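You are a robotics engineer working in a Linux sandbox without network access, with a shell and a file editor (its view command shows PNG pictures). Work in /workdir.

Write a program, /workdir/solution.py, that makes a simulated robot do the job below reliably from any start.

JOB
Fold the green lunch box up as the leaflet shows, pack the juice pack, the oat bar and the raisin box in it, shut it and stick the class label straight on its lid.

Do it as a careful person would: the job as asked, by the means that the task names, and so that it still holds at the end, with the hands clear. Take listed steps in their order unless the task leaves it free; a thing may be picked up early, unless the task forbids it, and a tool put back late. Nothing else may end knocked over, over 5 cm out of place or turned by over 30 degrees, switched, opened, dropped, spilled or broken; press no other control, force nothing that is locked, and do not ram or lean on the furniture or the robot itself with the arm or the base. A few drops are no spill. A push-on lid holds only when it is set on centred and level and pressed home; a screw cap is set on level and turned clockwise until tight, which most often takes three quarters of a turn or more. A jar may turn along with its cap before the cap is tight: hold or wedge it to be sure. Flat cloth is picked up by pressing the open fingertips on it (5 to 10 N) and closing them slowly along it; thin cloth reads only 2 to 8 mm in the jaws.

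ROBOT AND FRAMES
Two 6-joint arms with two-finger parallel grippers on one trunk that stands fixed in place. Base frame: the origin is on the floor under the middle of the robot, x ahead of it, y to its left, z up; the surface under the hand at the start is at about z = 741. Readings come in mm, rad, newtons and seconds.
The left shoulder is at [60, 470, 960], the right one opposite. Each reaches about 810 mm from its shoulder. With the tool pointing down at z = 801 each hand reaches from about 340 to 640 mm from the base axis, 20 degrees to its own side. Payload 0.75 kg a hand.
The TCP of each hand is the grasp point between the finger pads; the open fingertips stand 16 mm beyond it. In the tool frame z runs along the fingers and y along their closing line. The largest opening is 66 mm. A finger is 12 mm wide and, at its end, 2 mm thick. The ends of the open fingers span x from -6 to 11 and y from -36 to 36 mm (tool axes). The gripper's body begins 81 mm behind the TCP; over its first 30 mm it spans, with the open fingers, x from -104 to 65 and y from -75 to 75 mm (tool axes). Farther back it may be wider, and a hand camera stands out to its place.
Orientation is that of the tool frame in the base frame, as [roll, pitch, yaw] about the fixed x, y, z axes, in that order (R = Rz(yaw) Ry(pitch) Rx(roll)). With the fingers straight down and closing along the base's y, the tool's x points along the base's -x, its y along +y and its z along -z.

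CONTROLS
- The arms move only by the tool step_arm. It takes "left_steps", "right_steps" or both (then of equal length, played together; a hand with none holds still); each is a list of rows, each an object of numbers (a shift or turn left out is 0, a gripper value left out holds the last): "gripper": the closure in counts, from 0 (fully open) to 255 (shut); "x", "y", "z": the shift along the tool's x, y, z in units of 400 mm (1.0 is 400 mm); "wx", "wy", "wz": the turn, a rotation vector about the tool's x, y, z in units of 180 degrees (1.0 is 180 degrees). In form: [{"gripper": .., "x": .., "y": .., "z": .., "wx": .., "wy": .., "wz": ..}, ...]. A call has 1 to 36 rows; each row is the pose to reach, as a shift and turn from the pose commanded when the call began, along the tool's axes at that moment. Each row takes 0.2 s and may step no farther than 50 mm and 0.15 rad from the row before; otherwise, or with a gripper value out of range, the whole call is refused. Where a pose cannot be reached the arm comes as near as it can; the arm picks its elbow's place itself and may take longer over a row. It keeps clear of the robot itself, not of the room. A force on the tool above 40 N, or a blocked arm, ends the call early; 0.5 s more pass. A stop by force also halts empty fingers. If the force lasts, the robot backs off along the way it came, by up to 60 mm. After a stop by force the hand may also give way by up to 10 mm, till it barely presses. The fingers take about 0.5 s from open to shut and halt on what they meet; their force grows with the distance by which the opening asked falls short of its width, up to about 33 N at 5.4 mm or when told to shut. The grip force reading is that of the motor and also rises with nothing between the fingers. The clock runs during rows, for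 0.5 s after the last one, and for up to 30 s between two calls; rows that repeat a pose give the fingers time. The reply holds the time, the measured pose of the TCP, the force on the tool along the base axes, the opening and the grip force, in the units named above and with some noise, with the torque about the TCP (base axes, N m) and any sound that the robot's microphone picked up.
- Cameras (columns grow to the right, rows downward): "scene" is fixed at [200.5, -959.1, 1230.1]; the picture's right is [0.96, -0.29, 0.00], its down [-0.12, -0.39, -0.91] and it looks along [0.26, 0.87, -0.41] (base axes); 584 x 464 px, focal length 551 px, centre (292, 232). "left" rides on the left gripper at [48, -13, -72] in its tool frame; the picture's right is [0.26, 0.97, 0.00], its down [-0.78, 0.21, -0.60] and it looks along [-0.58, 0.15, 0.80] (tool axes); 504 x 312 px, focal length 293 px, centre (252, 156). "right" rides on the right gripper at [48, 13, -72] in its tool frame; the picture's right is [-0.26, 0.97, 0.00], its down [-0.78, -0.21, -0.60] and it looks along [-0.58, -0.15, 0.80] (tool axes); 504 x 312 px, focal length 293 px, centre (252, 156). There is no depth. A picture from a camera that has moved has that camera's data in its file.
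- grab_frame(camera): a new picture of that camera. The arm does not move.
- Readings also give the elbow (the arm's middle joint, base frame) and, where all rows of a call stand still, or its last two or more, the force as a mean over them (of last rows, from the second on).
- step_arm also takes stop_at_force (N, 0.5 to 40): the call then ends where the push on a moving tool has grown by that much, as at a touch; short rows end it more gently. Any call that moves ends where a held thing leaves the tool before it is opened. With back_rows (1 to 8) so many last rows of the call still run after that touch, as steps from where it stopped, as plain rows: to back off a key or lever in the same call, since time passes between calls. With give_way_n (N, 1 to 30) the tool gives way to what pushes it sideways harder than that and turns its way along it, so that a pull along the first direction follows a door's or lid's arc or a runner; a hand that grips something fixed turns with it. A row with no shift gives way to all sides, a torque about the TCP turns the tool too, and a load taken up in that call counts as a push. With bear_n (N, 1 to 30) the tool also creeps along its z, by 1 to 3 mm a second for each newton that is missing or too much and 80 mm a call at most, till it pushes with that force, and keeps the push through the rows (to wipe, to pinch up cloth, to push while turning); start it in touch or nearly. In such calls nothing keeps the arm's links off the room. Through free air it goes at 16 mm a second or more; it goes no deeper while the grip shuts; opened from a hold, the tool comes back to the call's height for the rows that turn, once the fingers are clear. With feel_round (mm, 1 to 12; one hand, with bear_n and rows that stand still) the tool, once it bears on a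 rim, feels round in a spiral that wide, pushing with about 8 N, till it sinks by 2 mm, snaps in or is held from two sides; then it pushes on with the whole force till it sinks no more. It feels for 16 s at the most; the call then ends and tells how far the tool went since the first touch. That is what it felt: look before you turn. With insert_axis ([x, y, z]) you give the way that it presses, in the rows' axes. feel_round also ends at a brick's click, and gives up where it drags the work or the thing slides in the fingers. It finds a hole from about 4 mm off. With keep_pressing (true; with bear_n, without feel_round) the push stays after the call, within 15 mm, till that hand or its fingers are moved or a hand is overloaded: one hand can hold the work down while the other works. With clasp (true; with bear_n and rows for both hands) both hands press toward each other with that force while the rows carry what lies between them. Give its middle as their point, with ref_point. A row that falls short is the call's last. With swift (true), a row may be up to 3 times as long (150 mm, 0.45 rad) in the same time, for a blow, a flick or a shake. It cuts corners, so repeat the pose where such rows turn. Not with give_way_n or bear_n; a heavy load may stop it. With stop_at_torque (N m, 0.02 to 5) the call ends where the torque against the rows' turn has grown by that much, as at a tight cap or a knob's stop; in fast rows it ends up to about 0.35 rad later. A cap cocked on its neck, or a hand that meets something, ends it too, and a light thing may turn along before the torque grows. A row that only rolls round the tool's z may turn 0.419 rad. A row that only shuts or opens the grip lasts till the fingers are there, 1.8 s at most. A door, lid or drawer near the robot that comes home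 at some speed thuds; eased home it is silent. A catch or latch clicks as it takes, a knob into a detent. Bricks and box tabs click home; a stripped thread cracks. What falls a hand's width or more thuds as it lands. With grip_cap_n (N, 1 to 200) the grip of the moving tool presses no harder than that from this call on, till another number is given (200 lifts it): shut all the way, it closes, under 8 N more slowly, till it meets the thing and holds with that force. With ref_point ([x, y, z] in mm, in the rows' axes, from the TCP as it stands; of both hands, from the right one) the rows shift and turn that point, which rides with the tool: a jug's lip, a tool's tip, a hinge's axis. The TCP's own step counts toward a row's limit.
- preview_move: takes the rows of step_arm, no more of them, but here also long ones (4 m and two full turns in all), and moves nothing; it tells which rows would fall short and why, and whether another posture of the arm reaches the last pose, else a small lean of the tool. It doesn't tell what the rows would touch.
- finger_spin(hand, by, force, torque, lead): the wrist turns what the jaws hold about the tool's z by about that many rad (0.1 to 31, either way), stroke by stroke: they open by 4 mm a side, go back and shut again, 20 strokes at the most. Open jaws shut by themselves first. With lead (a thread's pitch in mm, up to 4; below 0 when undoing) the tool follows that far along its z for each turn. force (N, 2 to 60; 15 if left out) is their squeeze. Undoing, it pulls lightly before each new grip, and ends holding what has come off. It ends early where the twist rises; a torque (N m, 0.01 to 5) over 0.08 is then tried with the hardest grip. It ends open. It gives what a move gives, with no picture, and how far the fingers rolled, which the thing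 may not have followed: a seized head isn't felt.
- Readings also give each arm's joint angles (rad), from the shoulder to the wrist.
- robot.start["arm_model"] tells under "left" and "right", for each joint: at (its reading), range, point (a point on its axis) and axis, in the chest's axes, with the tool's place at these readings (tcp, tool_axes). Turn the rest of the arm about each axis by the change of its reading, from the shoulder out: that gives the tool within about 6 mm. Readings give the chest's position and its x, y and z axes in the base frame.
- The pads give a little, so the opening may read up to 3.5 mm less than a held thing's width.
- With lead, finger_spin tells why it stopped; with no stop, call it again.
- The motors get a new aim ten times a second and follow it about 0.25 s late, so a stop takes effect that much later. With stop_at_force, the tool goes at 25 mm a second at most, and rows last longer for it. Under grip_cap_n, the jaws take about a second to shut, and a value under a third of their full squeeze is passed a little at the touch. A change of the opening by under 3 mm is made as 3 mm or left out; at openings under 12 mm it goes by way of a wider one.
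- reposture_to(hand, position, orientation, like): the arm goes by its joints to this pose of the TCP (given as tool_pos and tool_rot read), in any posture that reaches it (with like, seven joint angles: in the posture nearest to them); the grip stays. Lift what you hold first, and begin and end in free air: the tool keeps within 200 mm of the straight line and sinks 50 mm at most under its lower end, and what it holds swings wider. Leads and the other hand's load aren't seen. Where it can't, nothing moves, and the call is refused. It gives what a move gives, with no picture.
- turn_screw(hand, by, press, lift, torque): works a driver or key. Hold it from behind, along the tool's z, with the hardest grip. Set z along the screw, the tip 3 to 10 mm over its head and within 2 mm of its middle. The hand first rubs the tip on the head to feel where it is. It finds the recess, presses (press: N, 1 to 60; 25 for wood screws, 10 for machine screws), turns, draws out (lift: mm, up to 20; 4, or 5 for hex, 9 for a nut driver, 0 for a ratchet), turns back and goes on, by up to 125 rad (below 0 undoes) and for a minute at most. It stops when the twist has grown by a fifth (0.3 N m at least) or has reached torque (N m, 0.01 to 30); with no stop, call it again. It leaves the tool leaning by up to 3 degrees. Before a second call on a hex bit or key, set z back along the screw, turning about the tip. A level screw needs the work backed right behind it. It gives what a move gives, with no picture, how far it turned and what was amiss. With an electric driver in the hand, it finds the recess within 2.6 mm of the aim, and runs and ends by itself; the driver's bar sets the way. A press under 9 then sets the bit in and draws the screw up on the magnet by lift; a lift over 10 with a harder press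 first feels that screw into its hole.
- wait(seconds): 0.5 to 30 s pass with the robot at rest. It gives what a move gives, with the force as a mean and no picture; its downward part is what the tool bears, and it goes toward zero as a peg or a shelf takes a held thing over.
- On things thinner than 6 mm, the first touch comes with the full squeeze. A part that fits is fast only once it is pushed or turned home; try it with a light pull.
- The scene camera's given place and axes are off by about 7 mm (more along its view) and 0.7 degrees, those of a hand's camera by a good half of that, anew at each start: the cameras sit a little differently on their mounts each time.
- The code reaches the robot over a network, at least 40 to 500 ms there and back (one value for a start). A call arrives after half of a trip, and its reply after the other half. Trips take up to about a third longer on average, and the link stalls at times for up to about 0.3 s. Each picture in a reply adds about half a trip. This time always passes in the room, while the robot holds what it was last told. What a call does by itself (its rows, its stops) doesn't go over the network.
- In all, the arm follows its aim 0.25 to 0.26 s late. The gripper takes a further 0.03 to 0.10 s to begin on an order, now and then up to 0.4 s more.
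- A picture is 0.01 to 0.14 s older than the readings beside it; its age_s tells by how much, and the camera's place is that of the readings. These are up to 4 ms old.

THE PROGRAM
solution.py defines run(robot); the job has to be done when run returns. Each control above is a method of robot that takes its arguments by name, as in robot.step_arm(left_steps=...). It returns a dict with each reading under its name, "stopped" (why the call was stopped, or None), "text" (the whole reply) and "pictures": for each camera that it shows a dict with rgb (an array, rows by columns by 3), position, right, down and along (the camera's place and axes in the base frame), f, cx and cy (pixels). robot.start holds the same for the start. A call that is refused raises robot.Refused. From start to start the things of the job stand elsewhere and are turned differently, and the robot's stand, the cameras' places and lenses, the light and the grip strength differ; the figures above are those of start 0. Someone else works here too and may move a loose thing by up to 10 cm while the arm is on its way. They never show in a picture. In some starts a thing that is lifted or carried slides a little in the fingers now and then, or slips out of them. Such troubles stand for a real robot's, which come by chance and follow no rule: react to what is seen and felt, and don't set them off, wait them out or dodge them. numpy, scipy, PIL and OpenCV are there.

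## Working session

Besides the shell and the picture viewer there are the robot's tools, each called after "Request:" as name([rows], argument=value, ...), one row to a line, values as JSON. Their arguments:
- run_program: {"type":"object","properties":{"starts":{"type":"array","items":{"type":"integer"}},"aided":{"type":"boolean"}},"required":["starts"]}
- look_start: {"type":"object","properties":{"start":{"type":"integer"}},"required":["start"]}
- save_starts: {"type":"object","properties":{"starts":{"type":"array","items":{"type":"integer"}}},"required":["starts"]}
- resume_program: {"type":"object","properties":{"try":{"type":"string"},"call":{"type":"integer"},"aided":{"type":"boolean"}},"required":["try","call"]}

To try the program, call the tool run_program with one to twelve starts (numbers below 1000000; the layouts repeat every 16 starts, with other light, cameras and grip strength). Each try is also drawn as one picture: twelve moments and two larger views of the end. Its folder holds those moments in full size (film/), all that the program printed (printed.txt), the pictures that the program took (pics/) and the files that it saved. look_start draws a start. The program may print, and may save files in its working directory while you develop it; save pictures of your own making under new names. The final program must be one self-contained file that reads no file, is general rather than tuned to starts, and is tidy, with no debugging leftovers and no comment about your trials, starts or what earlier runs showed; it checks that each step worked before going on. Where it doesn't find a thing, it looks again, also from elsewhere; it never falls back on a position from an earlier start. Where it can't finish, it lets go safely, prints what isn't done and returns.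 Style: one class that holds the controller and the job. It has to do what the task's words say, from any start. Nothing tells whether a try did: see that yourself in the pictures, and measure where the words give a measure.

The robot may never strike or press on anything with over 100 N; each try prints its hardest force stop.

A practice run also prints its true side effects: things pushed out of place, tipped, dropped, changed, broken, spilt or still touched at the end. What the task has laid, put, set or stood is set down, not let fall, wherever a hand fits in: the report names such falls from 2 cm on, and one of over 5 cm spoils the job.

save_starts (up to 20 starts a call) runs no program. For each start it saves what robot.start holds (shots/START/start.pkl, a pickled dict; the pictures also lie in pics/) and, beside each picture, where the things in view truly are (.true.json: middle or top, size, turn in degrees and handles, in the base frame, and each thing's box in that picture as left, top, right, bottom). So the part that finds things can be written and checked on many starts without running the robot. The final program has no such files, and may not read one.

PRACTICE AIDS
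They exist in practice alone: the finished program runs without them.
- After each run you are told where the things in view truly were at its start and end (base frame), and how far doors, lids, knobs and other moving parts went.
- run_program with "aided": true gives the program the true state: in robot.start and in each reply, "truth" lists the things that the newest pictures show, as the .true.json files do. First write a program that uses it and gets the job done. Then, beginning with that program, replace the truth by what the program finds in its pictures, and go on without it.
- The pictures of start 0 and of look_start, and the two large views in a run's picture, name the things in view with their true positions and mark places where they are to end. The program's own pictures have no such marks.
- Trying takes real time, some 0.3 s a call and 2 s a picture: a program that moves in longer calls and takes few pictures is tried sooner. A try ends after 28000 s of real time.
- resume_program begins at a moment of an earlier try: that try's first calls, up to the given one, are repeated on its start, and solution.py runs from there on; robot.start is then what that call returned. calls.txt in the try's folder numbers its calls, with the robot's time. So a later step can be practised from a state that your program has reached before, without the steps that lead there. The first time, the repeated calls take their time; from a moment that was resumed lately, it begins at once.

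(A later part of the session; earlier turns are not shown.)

```bash
cd /workdir/dev; python3 build.py < std.py; wc -l ../solution.py src/*; cat std.py; cat sum.sh; python3 ed.py raking set_aside
```

```text
  2395 ../solution.py
   264 src/00_head.py
   205 src/10_arm.py
   118 src/20_world.py
   283 src/30_sight.py
   304 src/40_plan.py
   207 src/50_survey.py
   438 src/60_fold.py
   206 src/70_pack.py
    74 src/80_shut.py
    99 src/90_label.py
    48 src/95_job.py
  4641 total
def test(j): j.watch=('lock','shut'); j.run()
#!/bin/bash
# one-paragraph digest of each run of the latest (or given) batch
n=${1:-$(ls /workdir/runs | sort | tail -1 | cut -d_ -f1)}
for d in /workdir/runs/${n}_*; do echo "# $(basename $d): $(grep ^DO $d/out.txt | sed -E 's/^DO [0-9]+ t[0-9]+ //; s/ [lr] .*//; s/feel table/f/; s/(fold|lift|lock|pack|take|set) ([a-z])[a-z]* ?([a-z])?[a-z]* ?([a-z])?[a-z]*/\1-\2\3\4/; s/fold-//; s/ .*//' | tr '\n' ' ')"; grep -E "Setback|Error|out of reach|FAIL|force on the tool|thud|crack|leant|The label" $d/out.txt | grep -v "FAIL 0/[0-9] " | cut -c1-${W:-110} | head -${N:-8}; grep "Not done" $d/out.txt | head -1; done
    def raking(self, name, hand):
        """Draws a piece of food that lies too far off to be gripped nearer, with the fingertips on its near end."""
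        half = vec(*FOOD[name]) / 2

        def plan(pitch):
            pose = self.things[name].pose
            spot = apply(pose, np.clip(apply(inv(pose), SHOULDER[hand]) / 18, 10 - half, half - (10, 10, -4)))

            def at(nearer, height):
                lean = pitch - height / 5 - nearer / 10
                tip = frame(vec(-nearer, 0, height), vec(sin(lean), 0, -cos(lean)), Y)
                return self.at_tip(shift(spot) @ turn(Z, bearing(spot - SHOULDER[hand])) @ tip, 14)

            return dict(enter=[at(20, 50), at(0, 8), at(0, 0)], lead=[at(0, 0), at(80, 0)], leave=[at(80, 50)])

        def act(legs, **_):
            self.move(legs['enter'], stride=12)
            self.insist(legs['lead'], stride=8, push=5)
            self.move(legs['leave'])

        return Stroke(f'draw the {name} nearer', plan, act, choices(pitch=(35, 42, 48)), touching=[name], hands=[hand], subject=name)

    def set_aside(self, name, may_shift=True):
        self.seek(name)
        origin = self.things[name].pose[:3, 3]
        ways = itertools.product(((0, 12, -12), (24, -24, 34, -34, 44, -44)), HANDS, (-19, -5, 19, -32, -45))
        if not self.carry([(self.taking(name, *way, skews), partial(self.setting_aside, name, *way, origin)) for skews, *way in ways], may_shift):
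            self.perform(*(self.raking(name, hand) for hand in HANDS), may_shift=False)
            raise Setback(f'the {name} lay out of reach')
```

```bash
cd /workdir/dev; cat src/95_job*; cat harness.py; cat build.py
```

```text
    # ---- The job ----

    def let_go(self):
        """Opens the fingers where they are and draws them back."""
        tool, opening = self.tool(), min(self.width() + 20, OPEN)
        if self.load and self.load.name in FOOD:
            self.things[self.load.name] = SimpleNamespace(body=self.load.body, pose=shift(self.under(tool) + 15 * Z))
        self.load = None
        for up, back, grip in ((0, 0, GENTLE_GRIP), (10, 30, FULL_GRIP), (30, 70, FULL_GRIP)):
            with contextlib.suppress(Setback):
                self.move([(shift(up * Z) @ tool @ shift(-back * Z), opening)], stride=15, dwell=6, grip_cap_n=grip)

    def steps(self):
        """The parts of the job: what each is, a test whether it is done, and what takes it further."""
        yield 'finding the things', lambda: self.table is not None, self.survey
        yield 'folding the box', lambda: self.done >= set(SIDES), self.fold
        for name in FOOD:
            yield f'packing the {name}', partial(self.packed.__contains__, name), partial(self.pack, name)
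        yield 'shutting the lid', lambda: 'lid' in self.done, lambda: self.perform(*self.lid_strokes())
        yield 'sticking the label on', lambda: 'label' in self.done, self.label
        yield 'pressing the label down', lambda: 'pressing' in self.done, lambda: self.perform(self.smoothing())

    def run(self):
        while self.open_steps() and not self.is_stuck():
            what, advance = self.open_steps()[0]
            try:
                advance()
            except Setback as setback:
                print(f'Setback in {what}: {setback}')
                self.setbacks += 1
                with contextlib.suppress(Setback):
                    self.recover(setback)
        with contextlib.suppress(Setback):
            self.park(self.hand)
        for what, _ in self.open_steps():
            print('Not done:', what)

    def fold(self):
        if 'room' not in self.done and norm((self.middle - SHOULDER[self.nearest_hand(self.middle)])[:2]) > 500:
            self.make_room()
        self.perform(*self.tray_strokes())

    def open_steps(self):
        return [(what, advance) for what, is_done, advance in self.steps() if not is_done()]

    def is_stuck(self):
        return self.setbacks > 15 or any(count > 8 for name, count in self.tries.items() if not name.endswith(('box', 'table')))


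import builtins,pickle,base64,zlib,time,traceback
np.set_printoptions(precision=1,suppress=True,linewidth=220)
MOCK=None
_out=open('out.txt','w')
def print(*a): builtins.print(*[x[:150] if isinstance(x,str) and x.startswith('Setback') else x for x in a],file=_out,flush=True)
TN={'front':'front wall','back':'back wall','lid':'lid','flap':'tuck flap'}
for _s in SIDES:
    TN.update({f'{_s} front ear':f'{_s} front ear',f'{_s} back ear':f'{_s} back ear',f'{_s} outer':f'{_s} outer wall',f'{_s} top':f'{_s} wall top',f'{_s} inner':f'{_s} inner wall',f'{_s} wing':f'{_s} lid wing'})
def abbr(n): return ''.join(w[0] for w in n.split()) if ' ' in n else {'lid':'lid'}.get(n,n[:2])
class Spy:
    def __init__(s,r): s.r=r; s.start=r.start; s.Refused=r.Refused; s.n=0; s.truth={}; s.new={}; s.note(r.start); s.log=[]
    def note(s,L):
        s.new={t['name'].replace('green lunch box ',''):t for t in L.get('truth') or []}; s.truth.update(s.new)
    def __getattr__(s,name):
        def call(**k):
            L=getattr(s.r,name)(**k); s.n+=1; s.note(L)
            if name!='grab_frame' or 'heard' in L['text']:
                extra=[l for l in L['text'].split('\n') if not l.startswith(('left_','right_','t:','chest','left joints','right joints','stops so far'))]
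                if extra: print('  !',s.n,' '.join(extra).split(';')[0][:110])
            return L
        return call
KEEP=('aim','adrift','push','variant','command','friction','opening','hand','things','casts','state','covariance','load','workers','table','memory','clicks','done','tries','packed','middle','on_table','label_across')
class Dev(LunchBoxJob):
    verbose=0; cheat=False
    def __init__(s,robot):
        super().__init__(Spy(robot)); s.obs=[]; s.pics={}; s.ck={}; s.finds=[]
        if CKPT:
            d=pickle.loads(zlib.decompress(base64.b85decode(CKPT))); s.robot.n=d.pop('n'); s.robot.truth=d.pop('truth'); s.__dict__.update(d); s.load=None
    def mark(s,name):
        s.ck[name]=pickle.dumps(dict({k:getattr(s,k) for k in KEEP if hasattr(s,k) and k!='load'},n=s.robot.n,truth=s.robot.truth)); print('== MARK',name,s.robot.n,'t',s.reply['t'],'cpu',round(time.process_time()))
    def prepare(s,cam,pic):
        v=super().prepare(cam,pic); v.n=s.robot.n
        s.pics[v.n,cam]=dict(pic={k:x for k,x in pic.items() if k!='rgb'},reply={k:x for k,x in s.reply.items() if k not in('pictures','truth','text','arm_model')},truth=s.robot.new,state=s.state.copy())
        return v
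    def brief(s,T=None):
        T=s.robot.new if T is None else T; b=T.get('green lunch box'); o=''
        if b: o='d%s %.1f t%s '%(apply(inv(s.footing()),vec(*b['centre'])-1.5*Z),wrap(b['yaw']-s.state[YAW]),b['tilt'])
        return o+' '.join('%s=%.0f'%(abbr(n),T[t]['now']) for n,t in TN.items() if t in T and abs(T[t]['now']-s.angle(n))>1.5)
    def observe(s,views,doubts=None,*a,**k):
        s.obs.append(dict(views=[(v.n,v.camera) for v in views],doubts=doubts,a=a,k=k,state=s.state.copy(),cov=s.covariance.copy(),things=pickle.dumps({n:(t.body.corners,t.pose) for n,t in s.things.items()}),casts={c:[np.median(x,0)] if x else [] for c,x in s.casts.items()},truth=dict(s.robot.truth)))
        old=s.state.copy(); ok=super().observe(views,doubts,*a,**k); T={}
        for v in views: T.update(s.pics[v.n,v.camera]['truth'])
        s.obs[-1].update(after=s.state.copy(),seen=T,ok=ok)
        print('obs%d'%(len(s.obs)-1),views[-1].n,''.join(v.camera[0] for v in views),'ok' if ok else 'FAIL','%d/%d'%s.quality[::-1],'mv %.0f %.0f'%(norm((s.state-old)[:2]),(s.state-old)[YAW]),' '.join('%s:%.0f'%(abbr(n) if n!='floor' else 'tip',s.angle(n)) for n,p in s.panels.items() if abs(s.state-old)[p.index]>2),'|',s.brief(T))
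        if s.cheat:
            for n,t in TN.items():
                if t in T and abs(T[t]['now']-s.angle(n))>3: s.state[s.panels[n].index]=T[t]['now']
        return ok
    chunk=0
    def move(s,w,*a,**k):
        if s.chunk and len(w)>s.chunk+2:
            p=k.get('push',0); p0=s.push
            for i in range(0,len(w),s.chunk): s.move(w[i:i+s.chunk],*a,**dict(k,push=p and p0+(p-p0)*min(1,(i+s.chunk)/len(w))))
            return
        try: super().move(w,*a,**k)
        finally:
            if s.verbose:
                R=s.footing()[:3,:3]
                print('  mv',s.robot.n,'err',(apply(s.tool(),TIP)-apply(w[-1][0],TIP))@R,'F',(np.array(s.reply[s.hand+'_contact_force'])@R).round(),'w %.0f/%.1f %.0f'%(w[-1][1],s.width(),s.reply[s.hand+'_gripper_force']),'p%.0f'%s.push,*([np.int32(1000*(s.read_joints(s.hand)-s.aim[s.hand])),''.join('-0+'[int(round(f))+1] for f in s.friction[s.hand])] if s.verbose>1 else []))
            if s.trace: s.S('  >')
    trace=False; shown={}
    def S(s,tag,all=False):
        s.robot.grab_frame(camera='scene'); T=s.robot.truth; b=T['green lunch box']; o=[]
        for n,t in TN.items():
            if t in T and abs(T[t]['now']-s.shown.get(n,0))>1.5: o.append('%s=%.0f'%(abbr(n),T[t]['now'])); s.shown[n]=T[t]['now']
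        if s.handpics: s.robot.grab_frame(camera=s.hand)
        if o or tag!='  >': print(tag,s.robot.n,'t%.0f w%.1f p%.0f'%(s.reply['t'],s.width(),s.push),'box %.0f %.0f'%tuple(apply(inv(s.footing()),vec(*b['centre']))[:2]),round(wrap(b['yaw']-s.state[YAW])),b['tilt'],*o)
    def perform(s,*strokes,**k):
        def spy(st):
            if hasattr(st.act,'spied'): return st
            def act(legs,**v):
                d=s.state[:3]-SHOULDER[s.hand]
                print('DO',s.last,'t%.0f'%s.reply['t'],st.name.replace(' the ',' '),s.hand[0],*[x if isinstance(x,str) else np.int32(x[:2,3] if np.ndim(x)==2 else x) for x in v.values()],'@%.0f %.0f %.0f'%(*s.state[:2],wrap(s.state[YAW])),'r%.0f/%.0f'%(norm(d[:2]),wrap(s.state[YAW]-bearing(d))))
                if MOCK: MOCK.doing=st.name
                if st.name.split()[0] in s.watch: s.trace=True
                try: return st.act(legs,**v)
                finally:
                    s.trace=False
                    if st.name.split()[0] in('lift','fold','lock','shut','right'): s.S('  =')
                    if st.name.split()[0] in('pack','stick','press'): s.items()
            act.spied=1; return st._replace(act=act)
        return super().perform(*map(spy,strokes),**k)
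    def get_ready(s,*a):
        r=super().get_ready(*a)
        s.ck['s%d'%s.robot.n]=pickle.dumps(dict({k:getattr(s,k) for k in KEEP if hasattr(s,k) and k!='load'},n=s.robot.n,truth=s.robot.truth)); s.last=s.robot.n
        return r
    watch=(); caps=dict(lift=5,fold=5,lock=1,shut=2,pack=3,set=3,take=5,stick=1,clear=3)
    def is_stuck(s):
        return s.setbacks>3 or any(c>s.caps.get(n.split()[0],99) for n,c in s.tries.items() if not (n.split()[0] in('lock','shut') and n.split()[2] in s.done))
    def T(s,r,chunk=0,hand=False):
        def act(legs,**v):
            s.trace=True; s.chunk=chunk; s.handpics=hand
            try: r.act(legs,**v)
            finally: s.trace=False; s.chunk=0; s.handpics=False
        return r._replace(act=act)
    def peeling(s,*w):
        r=super().peeling(*w)
        def act(legs,**v): print('  way',w); r.act(legs,**v)
        return r._replace(act=act)
    handpics=False
    def items(s):
        if MOCK: return
        T=s.robot.truth; b=T['back wall']; yaw=bearing(b['axis']); yaw=s.state[YAW]+wrap(yaw-s.state[YAW],180)
        B=shift(vec(*b['centre'][:2],s.state[TABLE]))@turn(Z,yaw)@shift(-54*Y)
        print('  items',*['%s %s %.0f t%s;'%(n[:3],apply(inv(B),vec(*T[n]['centre'])).round(),wrap(T[n]['yaw']-yaw,180),T[n]['tilt']) for n in list(FOOD)+['class label'] if n in T and norm(vec(*T[n]['centre'])-B[:3,3])<120])
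    def find(s,view,name,near,reach):
        rec=dict(view=(view.n,view.camera),name=name,near=near,reach=reach,state=s.state.copy(),things=pickle.dumps({n:(t.body.corners,t.pose) for n,t in s.things.items()}),casts={c:[np.median(x,0)] if x else [] for c,x in s.casts.items()})
        ok=super().find(view,name,near,reach); t=s.pics[view.n,view.camera]['truth'].get({'feeder':'class label'}.get(name,name)); s.finds.append(dict(rec,truth=t))
        if t and view.camera!='scene':
            P=shift(vec(*t['centre']))@turn(Z,t['yaw']); D=inv(P)@s.things[name].pose if ok else None
            if not ok or s.lk<.75 or norm(D[:2,3])>15 or abs(wrap(bearing(D[:,0]),180))>4:
                print('find%d'%(len(s.finds)-1),view.n,name,reach,'%.2f'%s.lk,*([D[:3,3],round(wrap(bearing(D[:,0]),180))] if ok else ['FAIL']))
                if s.cheat and name in FOOD and (not ok or norm(D[:2,3])>9 or abs(wrap(bearing(D[:,0]),180))>8):
                    P[2,3]=s.state[TABLE]+FOOD[name][2]/2; s.things[name]=SimpleNamespace(body=solid(corners(*np.outer(FOOD[name],(-.5,.5)))),pose=P); ok=True
        return ok
    def glimpse(s,*a):
        r=super().glimpse(*a); s.lk=r[0]; return r
    lk=1
    def why(s,st,hand='left',chart=True):
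        make,variants,moving=st.plan,st.variants,st.moving
        R=np.arange(260,661,50); A=np.arange(-180,180,10); M=np.full((len(R),len(A)),-1.); PP=s.panel_poses()
        for v in variants:
            poses,_=s.course(make(**v)); B=[(b,p) for p in poses for b in [s.lens[hand]]+s.gripper]
            g={n:s.gap(B,apply(PP[n],s.panels[n].body.cloud)) for n in s.panels if n not in moving}; g['table']=min(apply(p,b.corners)[:,2].min() for b,p in B)-s.state[TABLE]
            bad={n:round(x) for n,x in g.items() if x<1}
            if bad: print(*v.values(),bad); continue
            mv=np.array([[s.footing(s.placed((60+r,SHOULDER[hand][1],a))) for a in A] for r in R])@inv(s.footing())
            for b in(1,-1): M=np.maximum(M,s.joint_room(s.inverse(hand,mv[:,:,None]@np.array(poses),b)))
        d=s.state[:3]-SHOULDER[hand]; print('    -180     -90      0        90   now r %.0f yaw %.0f'%(norm(d[:2]),wrap(s.state[YAW]-bearing(d))))
        for r,m in zip(R,M):
            if chart and m.max()>0: print(r,''.join('#' if x>.15 else '+' if x>0 else '.' for x in m))
    def check_things(s):
        T=s.robot.truth; o=''
        for n,t in s.things.items():
            k={'feeder':'class label'}.get(n,n)
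            if k in T: o+=' %s %s %.1f'%(n[:3],t.pose[:3,3]-T[k]['centre'],wrap(bearing(t.pose[:,0])-T[k]['yaw'],180))
        print('things',o)
    def angles(s,cam='scene'):
        s.snap(cam); T=s.robot.truth; print('   now',' '.join('%s=%.0f'%(abbr(n),T[t]['now']) for n,t in TN.items() if t in T and abs(T[t]['now'])>2))
def run(robot):
    j=Dev(robot)
    try: test(j)
    except Exception as e: print(*['%s:%d'%(f.name,f.lineno) for f in traceback.extract_tb(e.__traceback__)][1:],repr(e))
    finally:
        j.mark('end'); pickle.dump(dict(obs=j.obs,pics=j.pics,ck=j.ck,finds=j.finds),open('log.pkl','wb'))
# usage: build.py [try mark] < test.py
import sys,glob,pickle,base64,zlib
src=''.join(open(f).read() for f in sorted(glob.glob('/workdir/dev/src/*.py')))
ck=''
if len(sys.argv)>2:
    d=min(glob.glob(f'/workdir/runs/{sys.argv[1]}*'),key=len); b=pickle.load(open(d+'/log.pkl','rb'))['ck'][sys.argv[2]]
    ck=base64.b85encode(zlib.compress(b)).decode(); print('resume',d.split('/')[-1],pickle.loads(b)['n'])
t=sys.stdin.read(); open('/workdir/dev/last_test.py','w').write(t)
s=src+'\nCKPT=%r\n'%ck+open('/workdir/dev/harness.py').read()+t
compile(s,'s','exec'); open('/workdir/solution.py','w').write(s)
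```

```bash
cd /workdir/dev; cp -r src src_v8; cat src/00_head.py src/10_arm.py
```

```text
"""Folds the lunch box, packs it, shuts it and labels it.

Lengths are in mm, joint angles in rad, all other angles in degrees; poses are 4x4 matrices.
The box frame lies under the middle of the floor: x along the long side, y toward the lid, z up.
"""
import contextlib
import itertools
import re
from collections import Counter, namedtuple
from functools import partial
from types import SimpleNamespace

import cv2
import numpy as np
from numpy.linalg import inv, norm
from scipy import sparse
from scipy.ndimage import distance_transform_edt
from scipy.sparse.csgraph import dijkstra
from scipy.spatial import ConvexHull, cKDTree
from scipy.spatial.transform import Rotation

X, Y, Z = np.eye(3)
ORIGIN = np.zeros(3)


def vec(*values):
    return np.array(values, float)


def unit(v):
    return v / np.maximum(norm(v, axis=-1, keepdims=True), 1e-12)


def sin(degrees):
    return np.sin(np.radians(degrees))


def cos(degrees):
    return np.cos(np.radians(degrees))


def polar(radius, degrees):
    return radius * vec(cos(degrees), sin(degrees))


def wrap(angle, period=360):
    return (angle + period / 2) % period - period / 2


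def bearing(v):
    return np.degrees(np.arctan2(v[1], v[0]))


def shift(v):
    pose = np.eye(4)
    pose[:3, 3] = v
    return pose


def turn(axis, degrees=1.0, about=ORIGIN):
    pose = np.eye(4)
    pose[:3, :3] = cv2.Rodrigues(np.radians(degrees) * axis)[0]
    pose[:3, 3] = about - pose[:3, :3] @ about
    return pose


def frame(origin, z, y):
    """The pose with this origin and z axis whose y axis is as near to y as can be."""
    z = unit(z)
    y = unit(y - z * (y @ z))
    pose = shift(origin)
    pose[:3, :3] = np.c_[np.cross(y, z), y, z]
    return pose


def apply(pose, points):
    return points @ pose[:3, :3].T + pose[:3, 3]


def standing(places, height):
    """The level poses at places (x, y, yaw)."""
    poses = np.tile(np.eye(4), (len(places), 1, 1))
    poses[:, :2, 0], poses[:, :2, 1] = polar(1, places[:, 2]).T, polar(1, places[:, 2] + 90).T
    poses[:, :2, 3], poses[:, 2, 3] = places[:, :2], height
    return poses


def turn_between(a, b):
    """Rotation vector (degrees, in the axes of a) that takes pose a to pose b."""
    return np.degrees(cv2.Rodrigues(a[:3, :3].T @ b[:3, :3])[0].ravel())


def blend(a, b, share):
    pose = a @ turn(turn_between(a, b), share)
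    pose[:3, 3] += share * (b[:3, 3] - a[:3, 3])
    return pose


def corners(xs, ys, zs):
    return np.array(list(itertools.product(xs, ys, zs)), float)


def spread(low, high, spacing):
    return np.linspace(low, high, int(np.ceil(abs(high - low) / spacing)) + 1)


def through(*keys, spacing=6.0):
    """Rows of numbers that run through the key rows in even steps."""
    keys = np.array(keys, float)
    return np.vstack([keys[:1]] + [np.linspace(a, b, int(np.abs(b - a).max() / spacing) + 2)[1:] for a, b in zip(keys, keys[1:])])


def in_batches(function, items, size=400):
    return np.concatenate([function(items[i:i + size]) for i in range(0, max(len(items), 1), size)])


def thinned(points, spacing):
    return points[np.unique(np.round(points / spacing) @ (1e8, 1e4, 1), return_index=True)[1]]


def solid(points, spacing=12.0):
    """A convex body: its corners, its bounding planes and a cloud of points on its surface."""
    hull = ConvexHull(points)
    cloud = []
    for a, b, c in points[hull.simplices]:
        n = int(np.ceil(max(norm(b - a), norm(c - a), norm(c - b)) / spacing))
        i, j = np.triu_indices(n + 1)
        cloud.append(a + np.outer(i, b - a) / n + np.outer(n - j, c - a) / n)
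    return SimpleNamespace(corners=points, planes=np.unique(hull.equations.round(3), axis=0),
                           cloud=thinned(np.vstack([points] + cloud), 0.7 * spacing))


def block(size):
    return solid(corners(*np.outer(size, (-0.5, 0.5))))


def choices(**options):
    """All combinations of the options, those of the earliest values first."""
    picks = sorted(itertools.product(*(range(len(v)) for v in options.values())), key=sum)
    return [{name: values[i] for (name, values), i in zip(options.items(), pick)} for pick in picks]


# The arms.
HANDS = ('left', 'right')
SHOULDER = {'left': vec(60.1, 470, 960.1), 'right': vec(60.1, -470, 960.1)}
JOINT_SIGN = {'left': vec(-1, 1, 1, -1, 1, -1), 'right': np.ones(6)}
UPPER_ARM, ELBOW_OFFSET, FOREARM, HAND = 305.8, 0.1962, 300.0, 199.8
JOINT_LOW = vec(-2.2, -1.7, 0.42, -2.98, -1.77, -2.98)
JOINT_HIGH = vec(2.2, 1.2, 3.0, 2.98, 2.15, 2.98)
SOFTNESS = vec(0, 2.89, 2.03, 15, 10, 40) / 1e6
JOINT_AXES = (2, 1, 1, 2, 1, 2)
PARKED = vec(0, -0.9, 2.45, 0, 1.0, 0)
OPEN = 66.0
TIP = vec(2.5, 0, 16)
GENTLE_GRIP, JUICE_GRIP, FULL_GRIP = 5.5, 7.9, 200
MOUNT = {hand: turn(Z, skew) @ frame(vec(50, 0, -73), vec(-0.597, 0, 0.802), -X) for hand, skew in zip(HANDS, (-15, 15))}

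# The blank, lying flat: panel -> (parent, direction away from the crease, crease's distance, outline for x >= 0).
CARD = 3.0
LID_TOP = 60.0
SETTING_TIME = 8
MIDDLE_PANELS = {
    'floor': (None, Y, 0, [(97, -54), (97, 54)]),
    'front': ('floor', -Y, 54, [(0, -101), (5.5, -102.5), (9.5, -106.5), (11, -112.7), (96.5, -112.7), (96.5, -54)]),
    'back': ('floor', Y, 54, [(96.5, 54), (96.5, 113.3)]),
    'lid': ('back', Y, 112, [(88.5, 112), (88.5, 218.5)]),
    'flap': ('lid', Y, 216.5, [(82.8, 216.5), (82.6, 254.1), (77, 264.9), (65.8, 271.3)]),
}
SIDE_PANELS = {
    'front ear': ('front', X, 95, [(95, -110.6), (120.7, -109.1), (145.7, -95), (145.8, -61.5), (141, -56.7), (95, -58.1)]),
    'back ear': ('back', X, 95, [(95, 58.1), (141, 56.7), (145.8, 61.5), (145.7, 95), (120.7, 109.1), (95, 110.6)]),
    'outer': ('floor', X, 98.2, [(98.2, -56), (158, -55.3), (158, 55.3), (98.2, 56)]),
    'top': ('outer', X, 156.2, [(156.2, -51.5), (163, -51.3), (163, 51.3), (156.2, 51.5)]),
    'inner': ('top', X, 163, [(163, -51.3), (221, -48.2), (221, 48.2), (163, 51.3)]),
    'wing': ('lid', X, 87, [(87, 115.1), (102.1, 120.5), (112.3, 128), (122.8, 139), (136.9, 160.6), (136.9, 194.8), (87, 212.7)]),
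}
SIDES = {'left': -1, 'right': 1}
LOCKED = {'front': 89, 'back': 89, 'front ear': 90, 'back ear': 90, 'outer': 90, 'top': 81, 'inner': 98}
SHUT = {'lid': 90, 'flap': 90}
INNER, OUTER = 1, -1

# The sizes of the food.
FOOD = {'juice pack': vec(45, 78, 30), 'raisin box': vec(42, 60, 18), 'oat bar': vec(32, 84, 17)}

# The label lies on the feeder, its header toward +y; the leaflet leans back toward +x.
LABEL = corners((-30, 30), (-40, 40), (0,))
FEEDER = corners((-60, 60), (-17, 102), (-75, 0))
LEAFLET = np.array([(0, 211, 3), (0, -211, 3), (152, -211, 266), (152, 211, 266)], float)

# What things look like from above: patches (half width, lowest y, highest y, colour), painted in turn. The first is the ground.
GREY, CREAM, WHITE = (128, 128, 128), (240, 232, 200), (240, 240, 240)
PRINTS = {
    'juice pack': [(34, -50, 50, GREY), (22.5, -39, 39, (240, 130, 40)), (16, 24, 38, (60, 55, 45)), (16, 3, 18, (245, 185, 140)),
                   (18.5, -29, -3, CREAM), (6, -25, -10, (245, 175, 70))],
    'raisin box': [(32, -41, 41, GREY), (21, -30, 30, (120, 45, 150)), (21, 23, 30, (200, 185, 205)), (17.5, -5, 16.5, CREAM),
                   (17, -17, -11, (175, 140, 190))],
    'oat bar': [(27, -53, 50, GREY), (16, -42, 42, (30, 95, 180)), (16, 25, 42, WHITE), (7, 0, 22, (165, 190, 220)), (11.5, -30, -5, CREAM)],
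    'feeder': [(48, -8, 58, (80, 80, 85)), (30, -40, 40, WHITE), (30, 20.5, 40, (90, 185, 100))],
    'label': [(40, -48, 48, (70, 140, 80)), (30, -40, 40, WHITE), (30, 20.5, 40, (90, 185, 100))],
}
HEIGHTS = {**{name: size[2] for name, size in FOOD.items()}, 'feeder': -FEEDER[0, 2], 'label': LID_TOP}

# The estimate: the box's place on the table, its creases, then a block of errors for each camera.
BOX_X, BOX_Y, TABLE, YAW, TIPPED = range(5)
PLACE = [BOX_X, BOX_Y, YAW]
CREASES = slice(5, 21)
BLOCK = {'left': 21, 'right': 34, 'scene': 47}
STATES = 60

# A stroke of one hand. plan(**variant) gives its legs, each a list of (pose, opening) waypoints, and act(legs, **variant)
# runs them. The hand may meet the moving panels and the things it is touching; the points in support must lie on the table,
# and those in swept must be free for the card to pass (both in the box frame). Its subject is looked at once more before it begins.
# It can be made only where the stroke that it comes after can be made too. Its tilts are the poses that it tips the box through.
Stroke = namedtuple('Stroke', 'name plan act variants moving touching support swept hands subject after tilts',
                    defaults=((), (), ORIGIN[None], ORIGIN[None], HANDS, 'box', None, ()))

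# What the fingers hold, its pose in the tool frame, and a maker of the stroke that puts it down again.
Load = namedtuple('Load', 'name body pose put_back')


class Setback(Exception):
    """A step did not go as it should."""


class NoRoom(Setback):
    """There is no place for the box at which a stroke can be made."""


class Slipped(Setback):
    """What the fingers held has left them."""


class LunchBoxJob:
    """The controller of both arms, what is known of the scene, and the steps of the job."""

    def __init__(self, robot):
        self.robot = robot
        self.reply = robot.start
        self.random = np.random.default_rng(0)
        self.aim = {hand: self.read_joints(hand) for hand in HANDS}
        self.command = {hand: self.read_pose(hand) for hand in HANDS}
        self.friction = {hand: np.zeros(6) for hand in HANDS}
        self.opening = {hand: OPEN for hand in HANDS}
        self.hand = 'left'
        self.workers = list(HANDS)
        self.load = None
        self.push = 0.0
        self.adrift = set()
        self.clicks = 0
        self.done = set()
        self.tries, self.ways_tried, self.setbacks = Counter(), Counter(), 0
        self.build_robot()
        self.build_blank()
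        self.things = {}
        self.middle, self.on_table, self.table = None, [], None
        self.packed = {}
        self.label_across = False
        self.casts = {camera: [] for camera in BLOCK}
        self.state = np.zeros(STATES)
        self.state[TABLE] = 741
        arm = [2.0] * 6 + [0.4] * 3 + [3.0] * 3 + [0.7]
        scene = [1e-3] * 6 + [0.7] * 3 + [6.0, 6.0, 12.0, 0.7]
        self.covariance = np.diag(np.r_[30, 30, 8, 8, 0.01, [0.3] * 16, arm, arm, scene] ** 2)

    # ---- Kinematics and motion ----

    @staticmethod
    def links(hand, q):
        """Poses of the waist, upper arm, forearm, rolled forearm, wrist and tool."""
        q = np.degrees(q)
        offset = np.degrees(ELBOW_OFFSET)
        waist = shift(SHOULDER[hand]) @ turn(Z, q[0])
        upper = waist @ turn(Y, q[1] + offset)
        fore = upper @ shift(UPPER_ARM * Z) @ turn(Y, q[2] - offset)
        rolled = fore @ shift(FOREARM * Z) @ turn(Z, q[3])
        wrist = rolled @ turn(Y, q[4])
        return waist, upper, fore, rolled, wrist, wrist @ shift(HAND * Z) @ turn(Z, q[5])

    def forward(self, hand, q):
        return self.links(hand, q)[-1]

    @staticmethod
    def inverse(hand, poses, bend):
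        """Joint angles for each pose, with the wrist bent down (bend = 1) or up (-1)."""
        poses = np.asarray(poses)
        x, y, z = np.moveaxis(poses[..., :3, 3] - HAND * poses[..., :3, 2] - SHOULDER[hand], -1, 0)
        waist = np.arctan2(y, x)
        elbow = np.arccos(np.clip((x * x + y * y + z * z - UPPER_ARM ** 2 - FOREARM ** 2) / (2 * UPPER_ARM * FOREARM), -1, 1))
        shoulder = np.arctan2(np.hypot(x, y), z) - np.arctan2(FOREARM * np.sin(elbow), UPPER_ARM + FOREARM * np.cos(elbow))
        x, y, z = np.moveaxis(poses[..., :3, :3], (-2, -1), (0, 1))
        x, y = x * np.cos(waist) + y * np.sin(waist), y * np.cos(waist) - x * np.sin(waist)
        x, z = x * np.cos(shoulder + elbow) - z * np.sin(shoulder + elbow), z * np.cos(shoulder + elbow) + x * np.sin(shoulder + elbow)
        return np.stack([waist, shoulder - ELBOW_OFFSET, elbow + ELBOW_OFFSET, np.arctan2(bend * y[2], bend * x[2]),
                         bend * np.arccos(np.clip(z[2], -1, 1)), np.arctan2(bend * z[1], -bend * z[0])], -1)

    @staticmethod
    def joint_room(qs):
        """How far (rad) a run of postures keeps from the joints' ends, from a straight wrist and from a jump."""
        room = np.minimum(np.minimum(qs - JOINT_LOW, JOINT_HIGH - qs), np.abs(qs[..., 4:5]) - 0.2).min((-2, -1))
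        return np.minimum(room, 0.8 - np.abs(np.diff(qs, axis=-2)).max((-2, -1), initial=0))

    @staticmethod
    def lag(q, direction):
        """How far the soft joints stay behind their aim, by friction and by the arm's weight."""
        _, upper, fore, rolled, _, tool = LunchBoxJob.links('left', np.r_[0, q[1:]])
        hand = np.cross(tool[:3, :3] @ vec(-10, 0, 85), -0.00736 * Z)
        elbow = hand[1] + 0.01128 * (rolled[0, 3] - fore[0, 3])
        shoulder = elbow + 0.0207 * (fore[0, 3] - upper[0, 3])
        sag = vec(0, 2.89 * shoulder, 2.03 * elbow, 15 * hand @ fore[:3, 2], 10 * hand @ rolled[:3, 1], 40 * hand @ tool[:3, 2])
        return (direction * vec(2.5, 3.6 + 1.5 * abs(shoulder), 5.5, 2.5, 4, 2.5) - sag) / 1000

    def offsets(self, hand):
        """The true joint angles less their readings."""
        return np.radians(self.state[BLOCK[hand]:BLOCK[hand] + 6])

    def read_pose(self, hand):
        pose = shift(self.reply[hand + '_tool_pos'])
        pose[:3, :3] = Rotation.from_euler('xyz', self.reply[hand + '_tool_rot']).as_matrix()
        return pose

    def read_joints(self, hand):
        return np.delete(np.array(self.reply[hand + '_joint angles'], float), 2) * JOINT_SIGN[hand]

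    def posture(self, hand):
        return self.read_joints(hand) + self.offsets(hand)

    def tool(self):
        """Where the working hand truly is."""
        return self.forward(self.hand, self.posture(self.hand))

    def width(self):
        return self.reply[self.hand + '_gripper_width']

    def reposture(self, hand, q):
        pose = self.forward(hand, q)
        self.call('reposture_to', hand=hand, position=pose[:3, 3].tolist(), like=np.insert(q * JOINT_SIGN[hand], 2, 0).tolist(),
                  orientation=Rotation.from_matrix(pose[:3, :3]).as_euler('xyz').tolist())
        self.command[hand], self.aim[hand] = pose, self.read_joints(hand)
        self.adrift.discard(hand)

    def drive(self, hand, qs, openings, **options):
        """Runs a hand through postures (as read), one a row, aiming ahead by the joints' lag."""
        poses = []
        for q in qs:
            self.friction[hand] = np.clip(self.friction[hand] + (q - self.aim[hand]) / 0.001, -1, 1)
            self.aim[hand] = q
            poses.append(self.forward(hand, q + self.lag(q, self.friction[hand])))
        poses, openings = self.rows([(self.command[hand], self.opening[hand])] + list(zip(poses, openings)),
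                                    *(1 + 2 * options.get('swift', False)) * vec(49, 8.4))
        openings = self.in_steps(self.opening[hand], openings)
        for first in range(0, len(poses), 36):
            base, rows = self.command[hand], []
            for pose, opening in zip(poses[first:first + 36], openings[first:]):
                values = np.r_[apply(inv(base), pose[:3, 3]) / 400, turn_between(base, pose) / 180,
                               np.clip(255 * (1 - opening / OPEN), 0, 255)]
                rows.append(dict(zip(('x', 'y', 'z', 'wx', 'wy', 'wz', 'gripper'), values.tolist())))
            self.call('step_arm', **{hand + '_steps': rows}, **options)
            self.command[hand], self.opening[hand] = pose, opening
            if self.reply['stopped']:
                self.command[hand], self.aim[hand] = self.read_pose(hand), self.read_joints(hand)
                self.push = 0.0
                self.adrift.add(hand)
                raise (Slipped if 'left the tool' in self.reply['stopped'] else Setback)(self.reply['stopped'])
            self.mind_shortfall(hand, [base] + poses[first:])

    def mind_shortfall(self, hand, poses):
        """A row that is out of reach ends its call, and the command stays where the arm has got to."""
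        short = re.search(r'row (\d+):.*short by ([\d.]+) mm', self.reply['text'])
        if short:
            before, wanted = poses[int(short[1]) - 1:][:2]
            self.command[hand] = blend(wanted, before, min(float(short[2]) / max(norm((wanted - before)[:3, 3]), 0.1), 1))
            self.adrift.add(hand)
            if norm((poses[-1] - self.command[hand])[:3, 3]) > 12:
                self.aim[hand], self.push = self.read_joints(hand), 0.0
                raise Setback('the arm fell short')

    @staticmethod
    def rows(waypoints, stride=32.0, swing=6.0):
        """Cuts the way between (pose, opening) waypoints into rows; the first waypoint is left out."""
        poses, openings = [], []
        for (a, wide_a), (b, wide_b) in zip(waypoints, waypoints[1:]):
            n = int(np.ceil(max(norm(b[:3, 3] - a[:3, 3]) / stride, norm(turn_between(a, b)) / swing,
                                abs(wide_b - wide_a) / min(stride, 22), 0.01)))
            for share in np.arange(1, n + 1) / n:
                poses.append(blend(a, b, share))
                openings.append(wide_a + share * (wide_b - wide_a))
        return poses, openings

    def move(self, waypoints, stride=32.0, swing=6.0, dwell=0, push=0.0, **options):
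        """Moves the working hand through (true pose, opening) waypoints; by the last it presses down with push (N)."""
        hand = self.hand
        q = self.aim[hand] + self.offsets(hand)
        q -= self.push * self.give(q)
        poses, openings = self.rows([(self.forward(hand, q), self.opening[hand])] + list(waypoints), stride, swing)
        qs = self.inverse(hand, poses + poses[-1:] * dwell, np.sign(q[4]))
        if self.joint_room(np.vstack([q, qs])) < -0.1:
            raise Setback('the hand cannot follow the way')
        qs += [force * self.give(q) for q, force in zip(qs, np.linspace(push and self.push, push, len(qs) + 1)[1:])]
        self.push = push
        self.drive(hand, qs - self.offsets(hand), openings + openings[-1:] * dwell, **options)

    def insist(self, waypoints, **how):
        """A move in which card may slide out from between the fingers."""
        for waypoint in waypoints:
            for _ in range(6):
                with contextlib.suppress(Slipped):
                    self.move([waypoint], **how)
                    break

    def settle(self, waypoint, tolerance=1.0):
        """Takes out what is left of the servo error at a waypoint in free air."""
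        for _ in range(4):
            if np.abs(apply(self.tool(), TIP) - apply(waypoint[0], TIP)).max() < tolerance:
                return
            self.aim[self.hand] = self.read_joints(self.hand)
            self.move([waypoint])

    def give(self, q):
        """How far the joints yield to one newton on the fingertips from below."""
        links = self.links(self.hand, q)
        tip = apply(links[-1], TIP)
        return SOFTNESS * [np.cross(tip - link[:3, 3], -Z) @ link[:3, axis] for link, axis in zip(links, JOINT_AXES)]

    @staticmethod
    def in_steps(present, openings):
        """The gripper makes no change under 3 mm, so it is led to its last opening in larger ones."""
        result = [openings[-1]]
        for opening in openings[-2::-1]:
            change = opening - result[0]
            result.insert(0, result[0] if abs(change) < 1.7 else result[0] + np.sign(change) * max(abs(change), 3.3))
        for i, opening in enumerate(result):
            if abs(opening - present) >= 3 or opening in (0, OPEN):
                break
            result[i] = present
        return result

    def bear_down(self, waypoints, most, **how):
        """A move against springy card, with as much push (N) as it takes to keep the fingertips at their height."""
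        for waypoint in waypoints:
            push = self.push
            self.insist([waypoint], push=push, **how)
            wanted = np.clip(push + self.held_up(waypoint) / self.softness(), 0, most)
            if abs(self.held_up(waypoint)) > 2.5 and wanted != push:
                self.insist([waypoint], push=wanted)

    def press(self, waypoint, push, felt=31):
        """Presses down at a waypoint by degrees, up to a push (N) or till the arm feels so much force."""
        while self.push < push and norm(self.reply[self.hand + '_contact_force']) < felt and self.hand not in self.adrift:
            self.move([waypoint], push=min(self.push + 5, push))

    def wait(self, seconds):
        self.call('wait', seconds=seconds)

    def softness(self):
        """How far (mm) the fingertips yield to one newton from below."""
        q = self.posture(self.hand)
        return apply(self.tool() - self.forward(self.hand, q + self.give(q)), TIP)[2]

    def held_up(self, waypoint):
        """How far the fingertips stand above a waypoint."""
        return apply(self.tool() - waypoint[0], TIP)[2]

    def call(self, control, **arguments):
        try:
            self.reply = getattr(self.robot, control)(**arguments)
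        except self.robot.Refused as refusal:
            raise Setback(str(refusal)) from None
        self.clicks += sum(line.count('click') for line in self.reply['text'].splitlines() if line.startswith('heard'))
```

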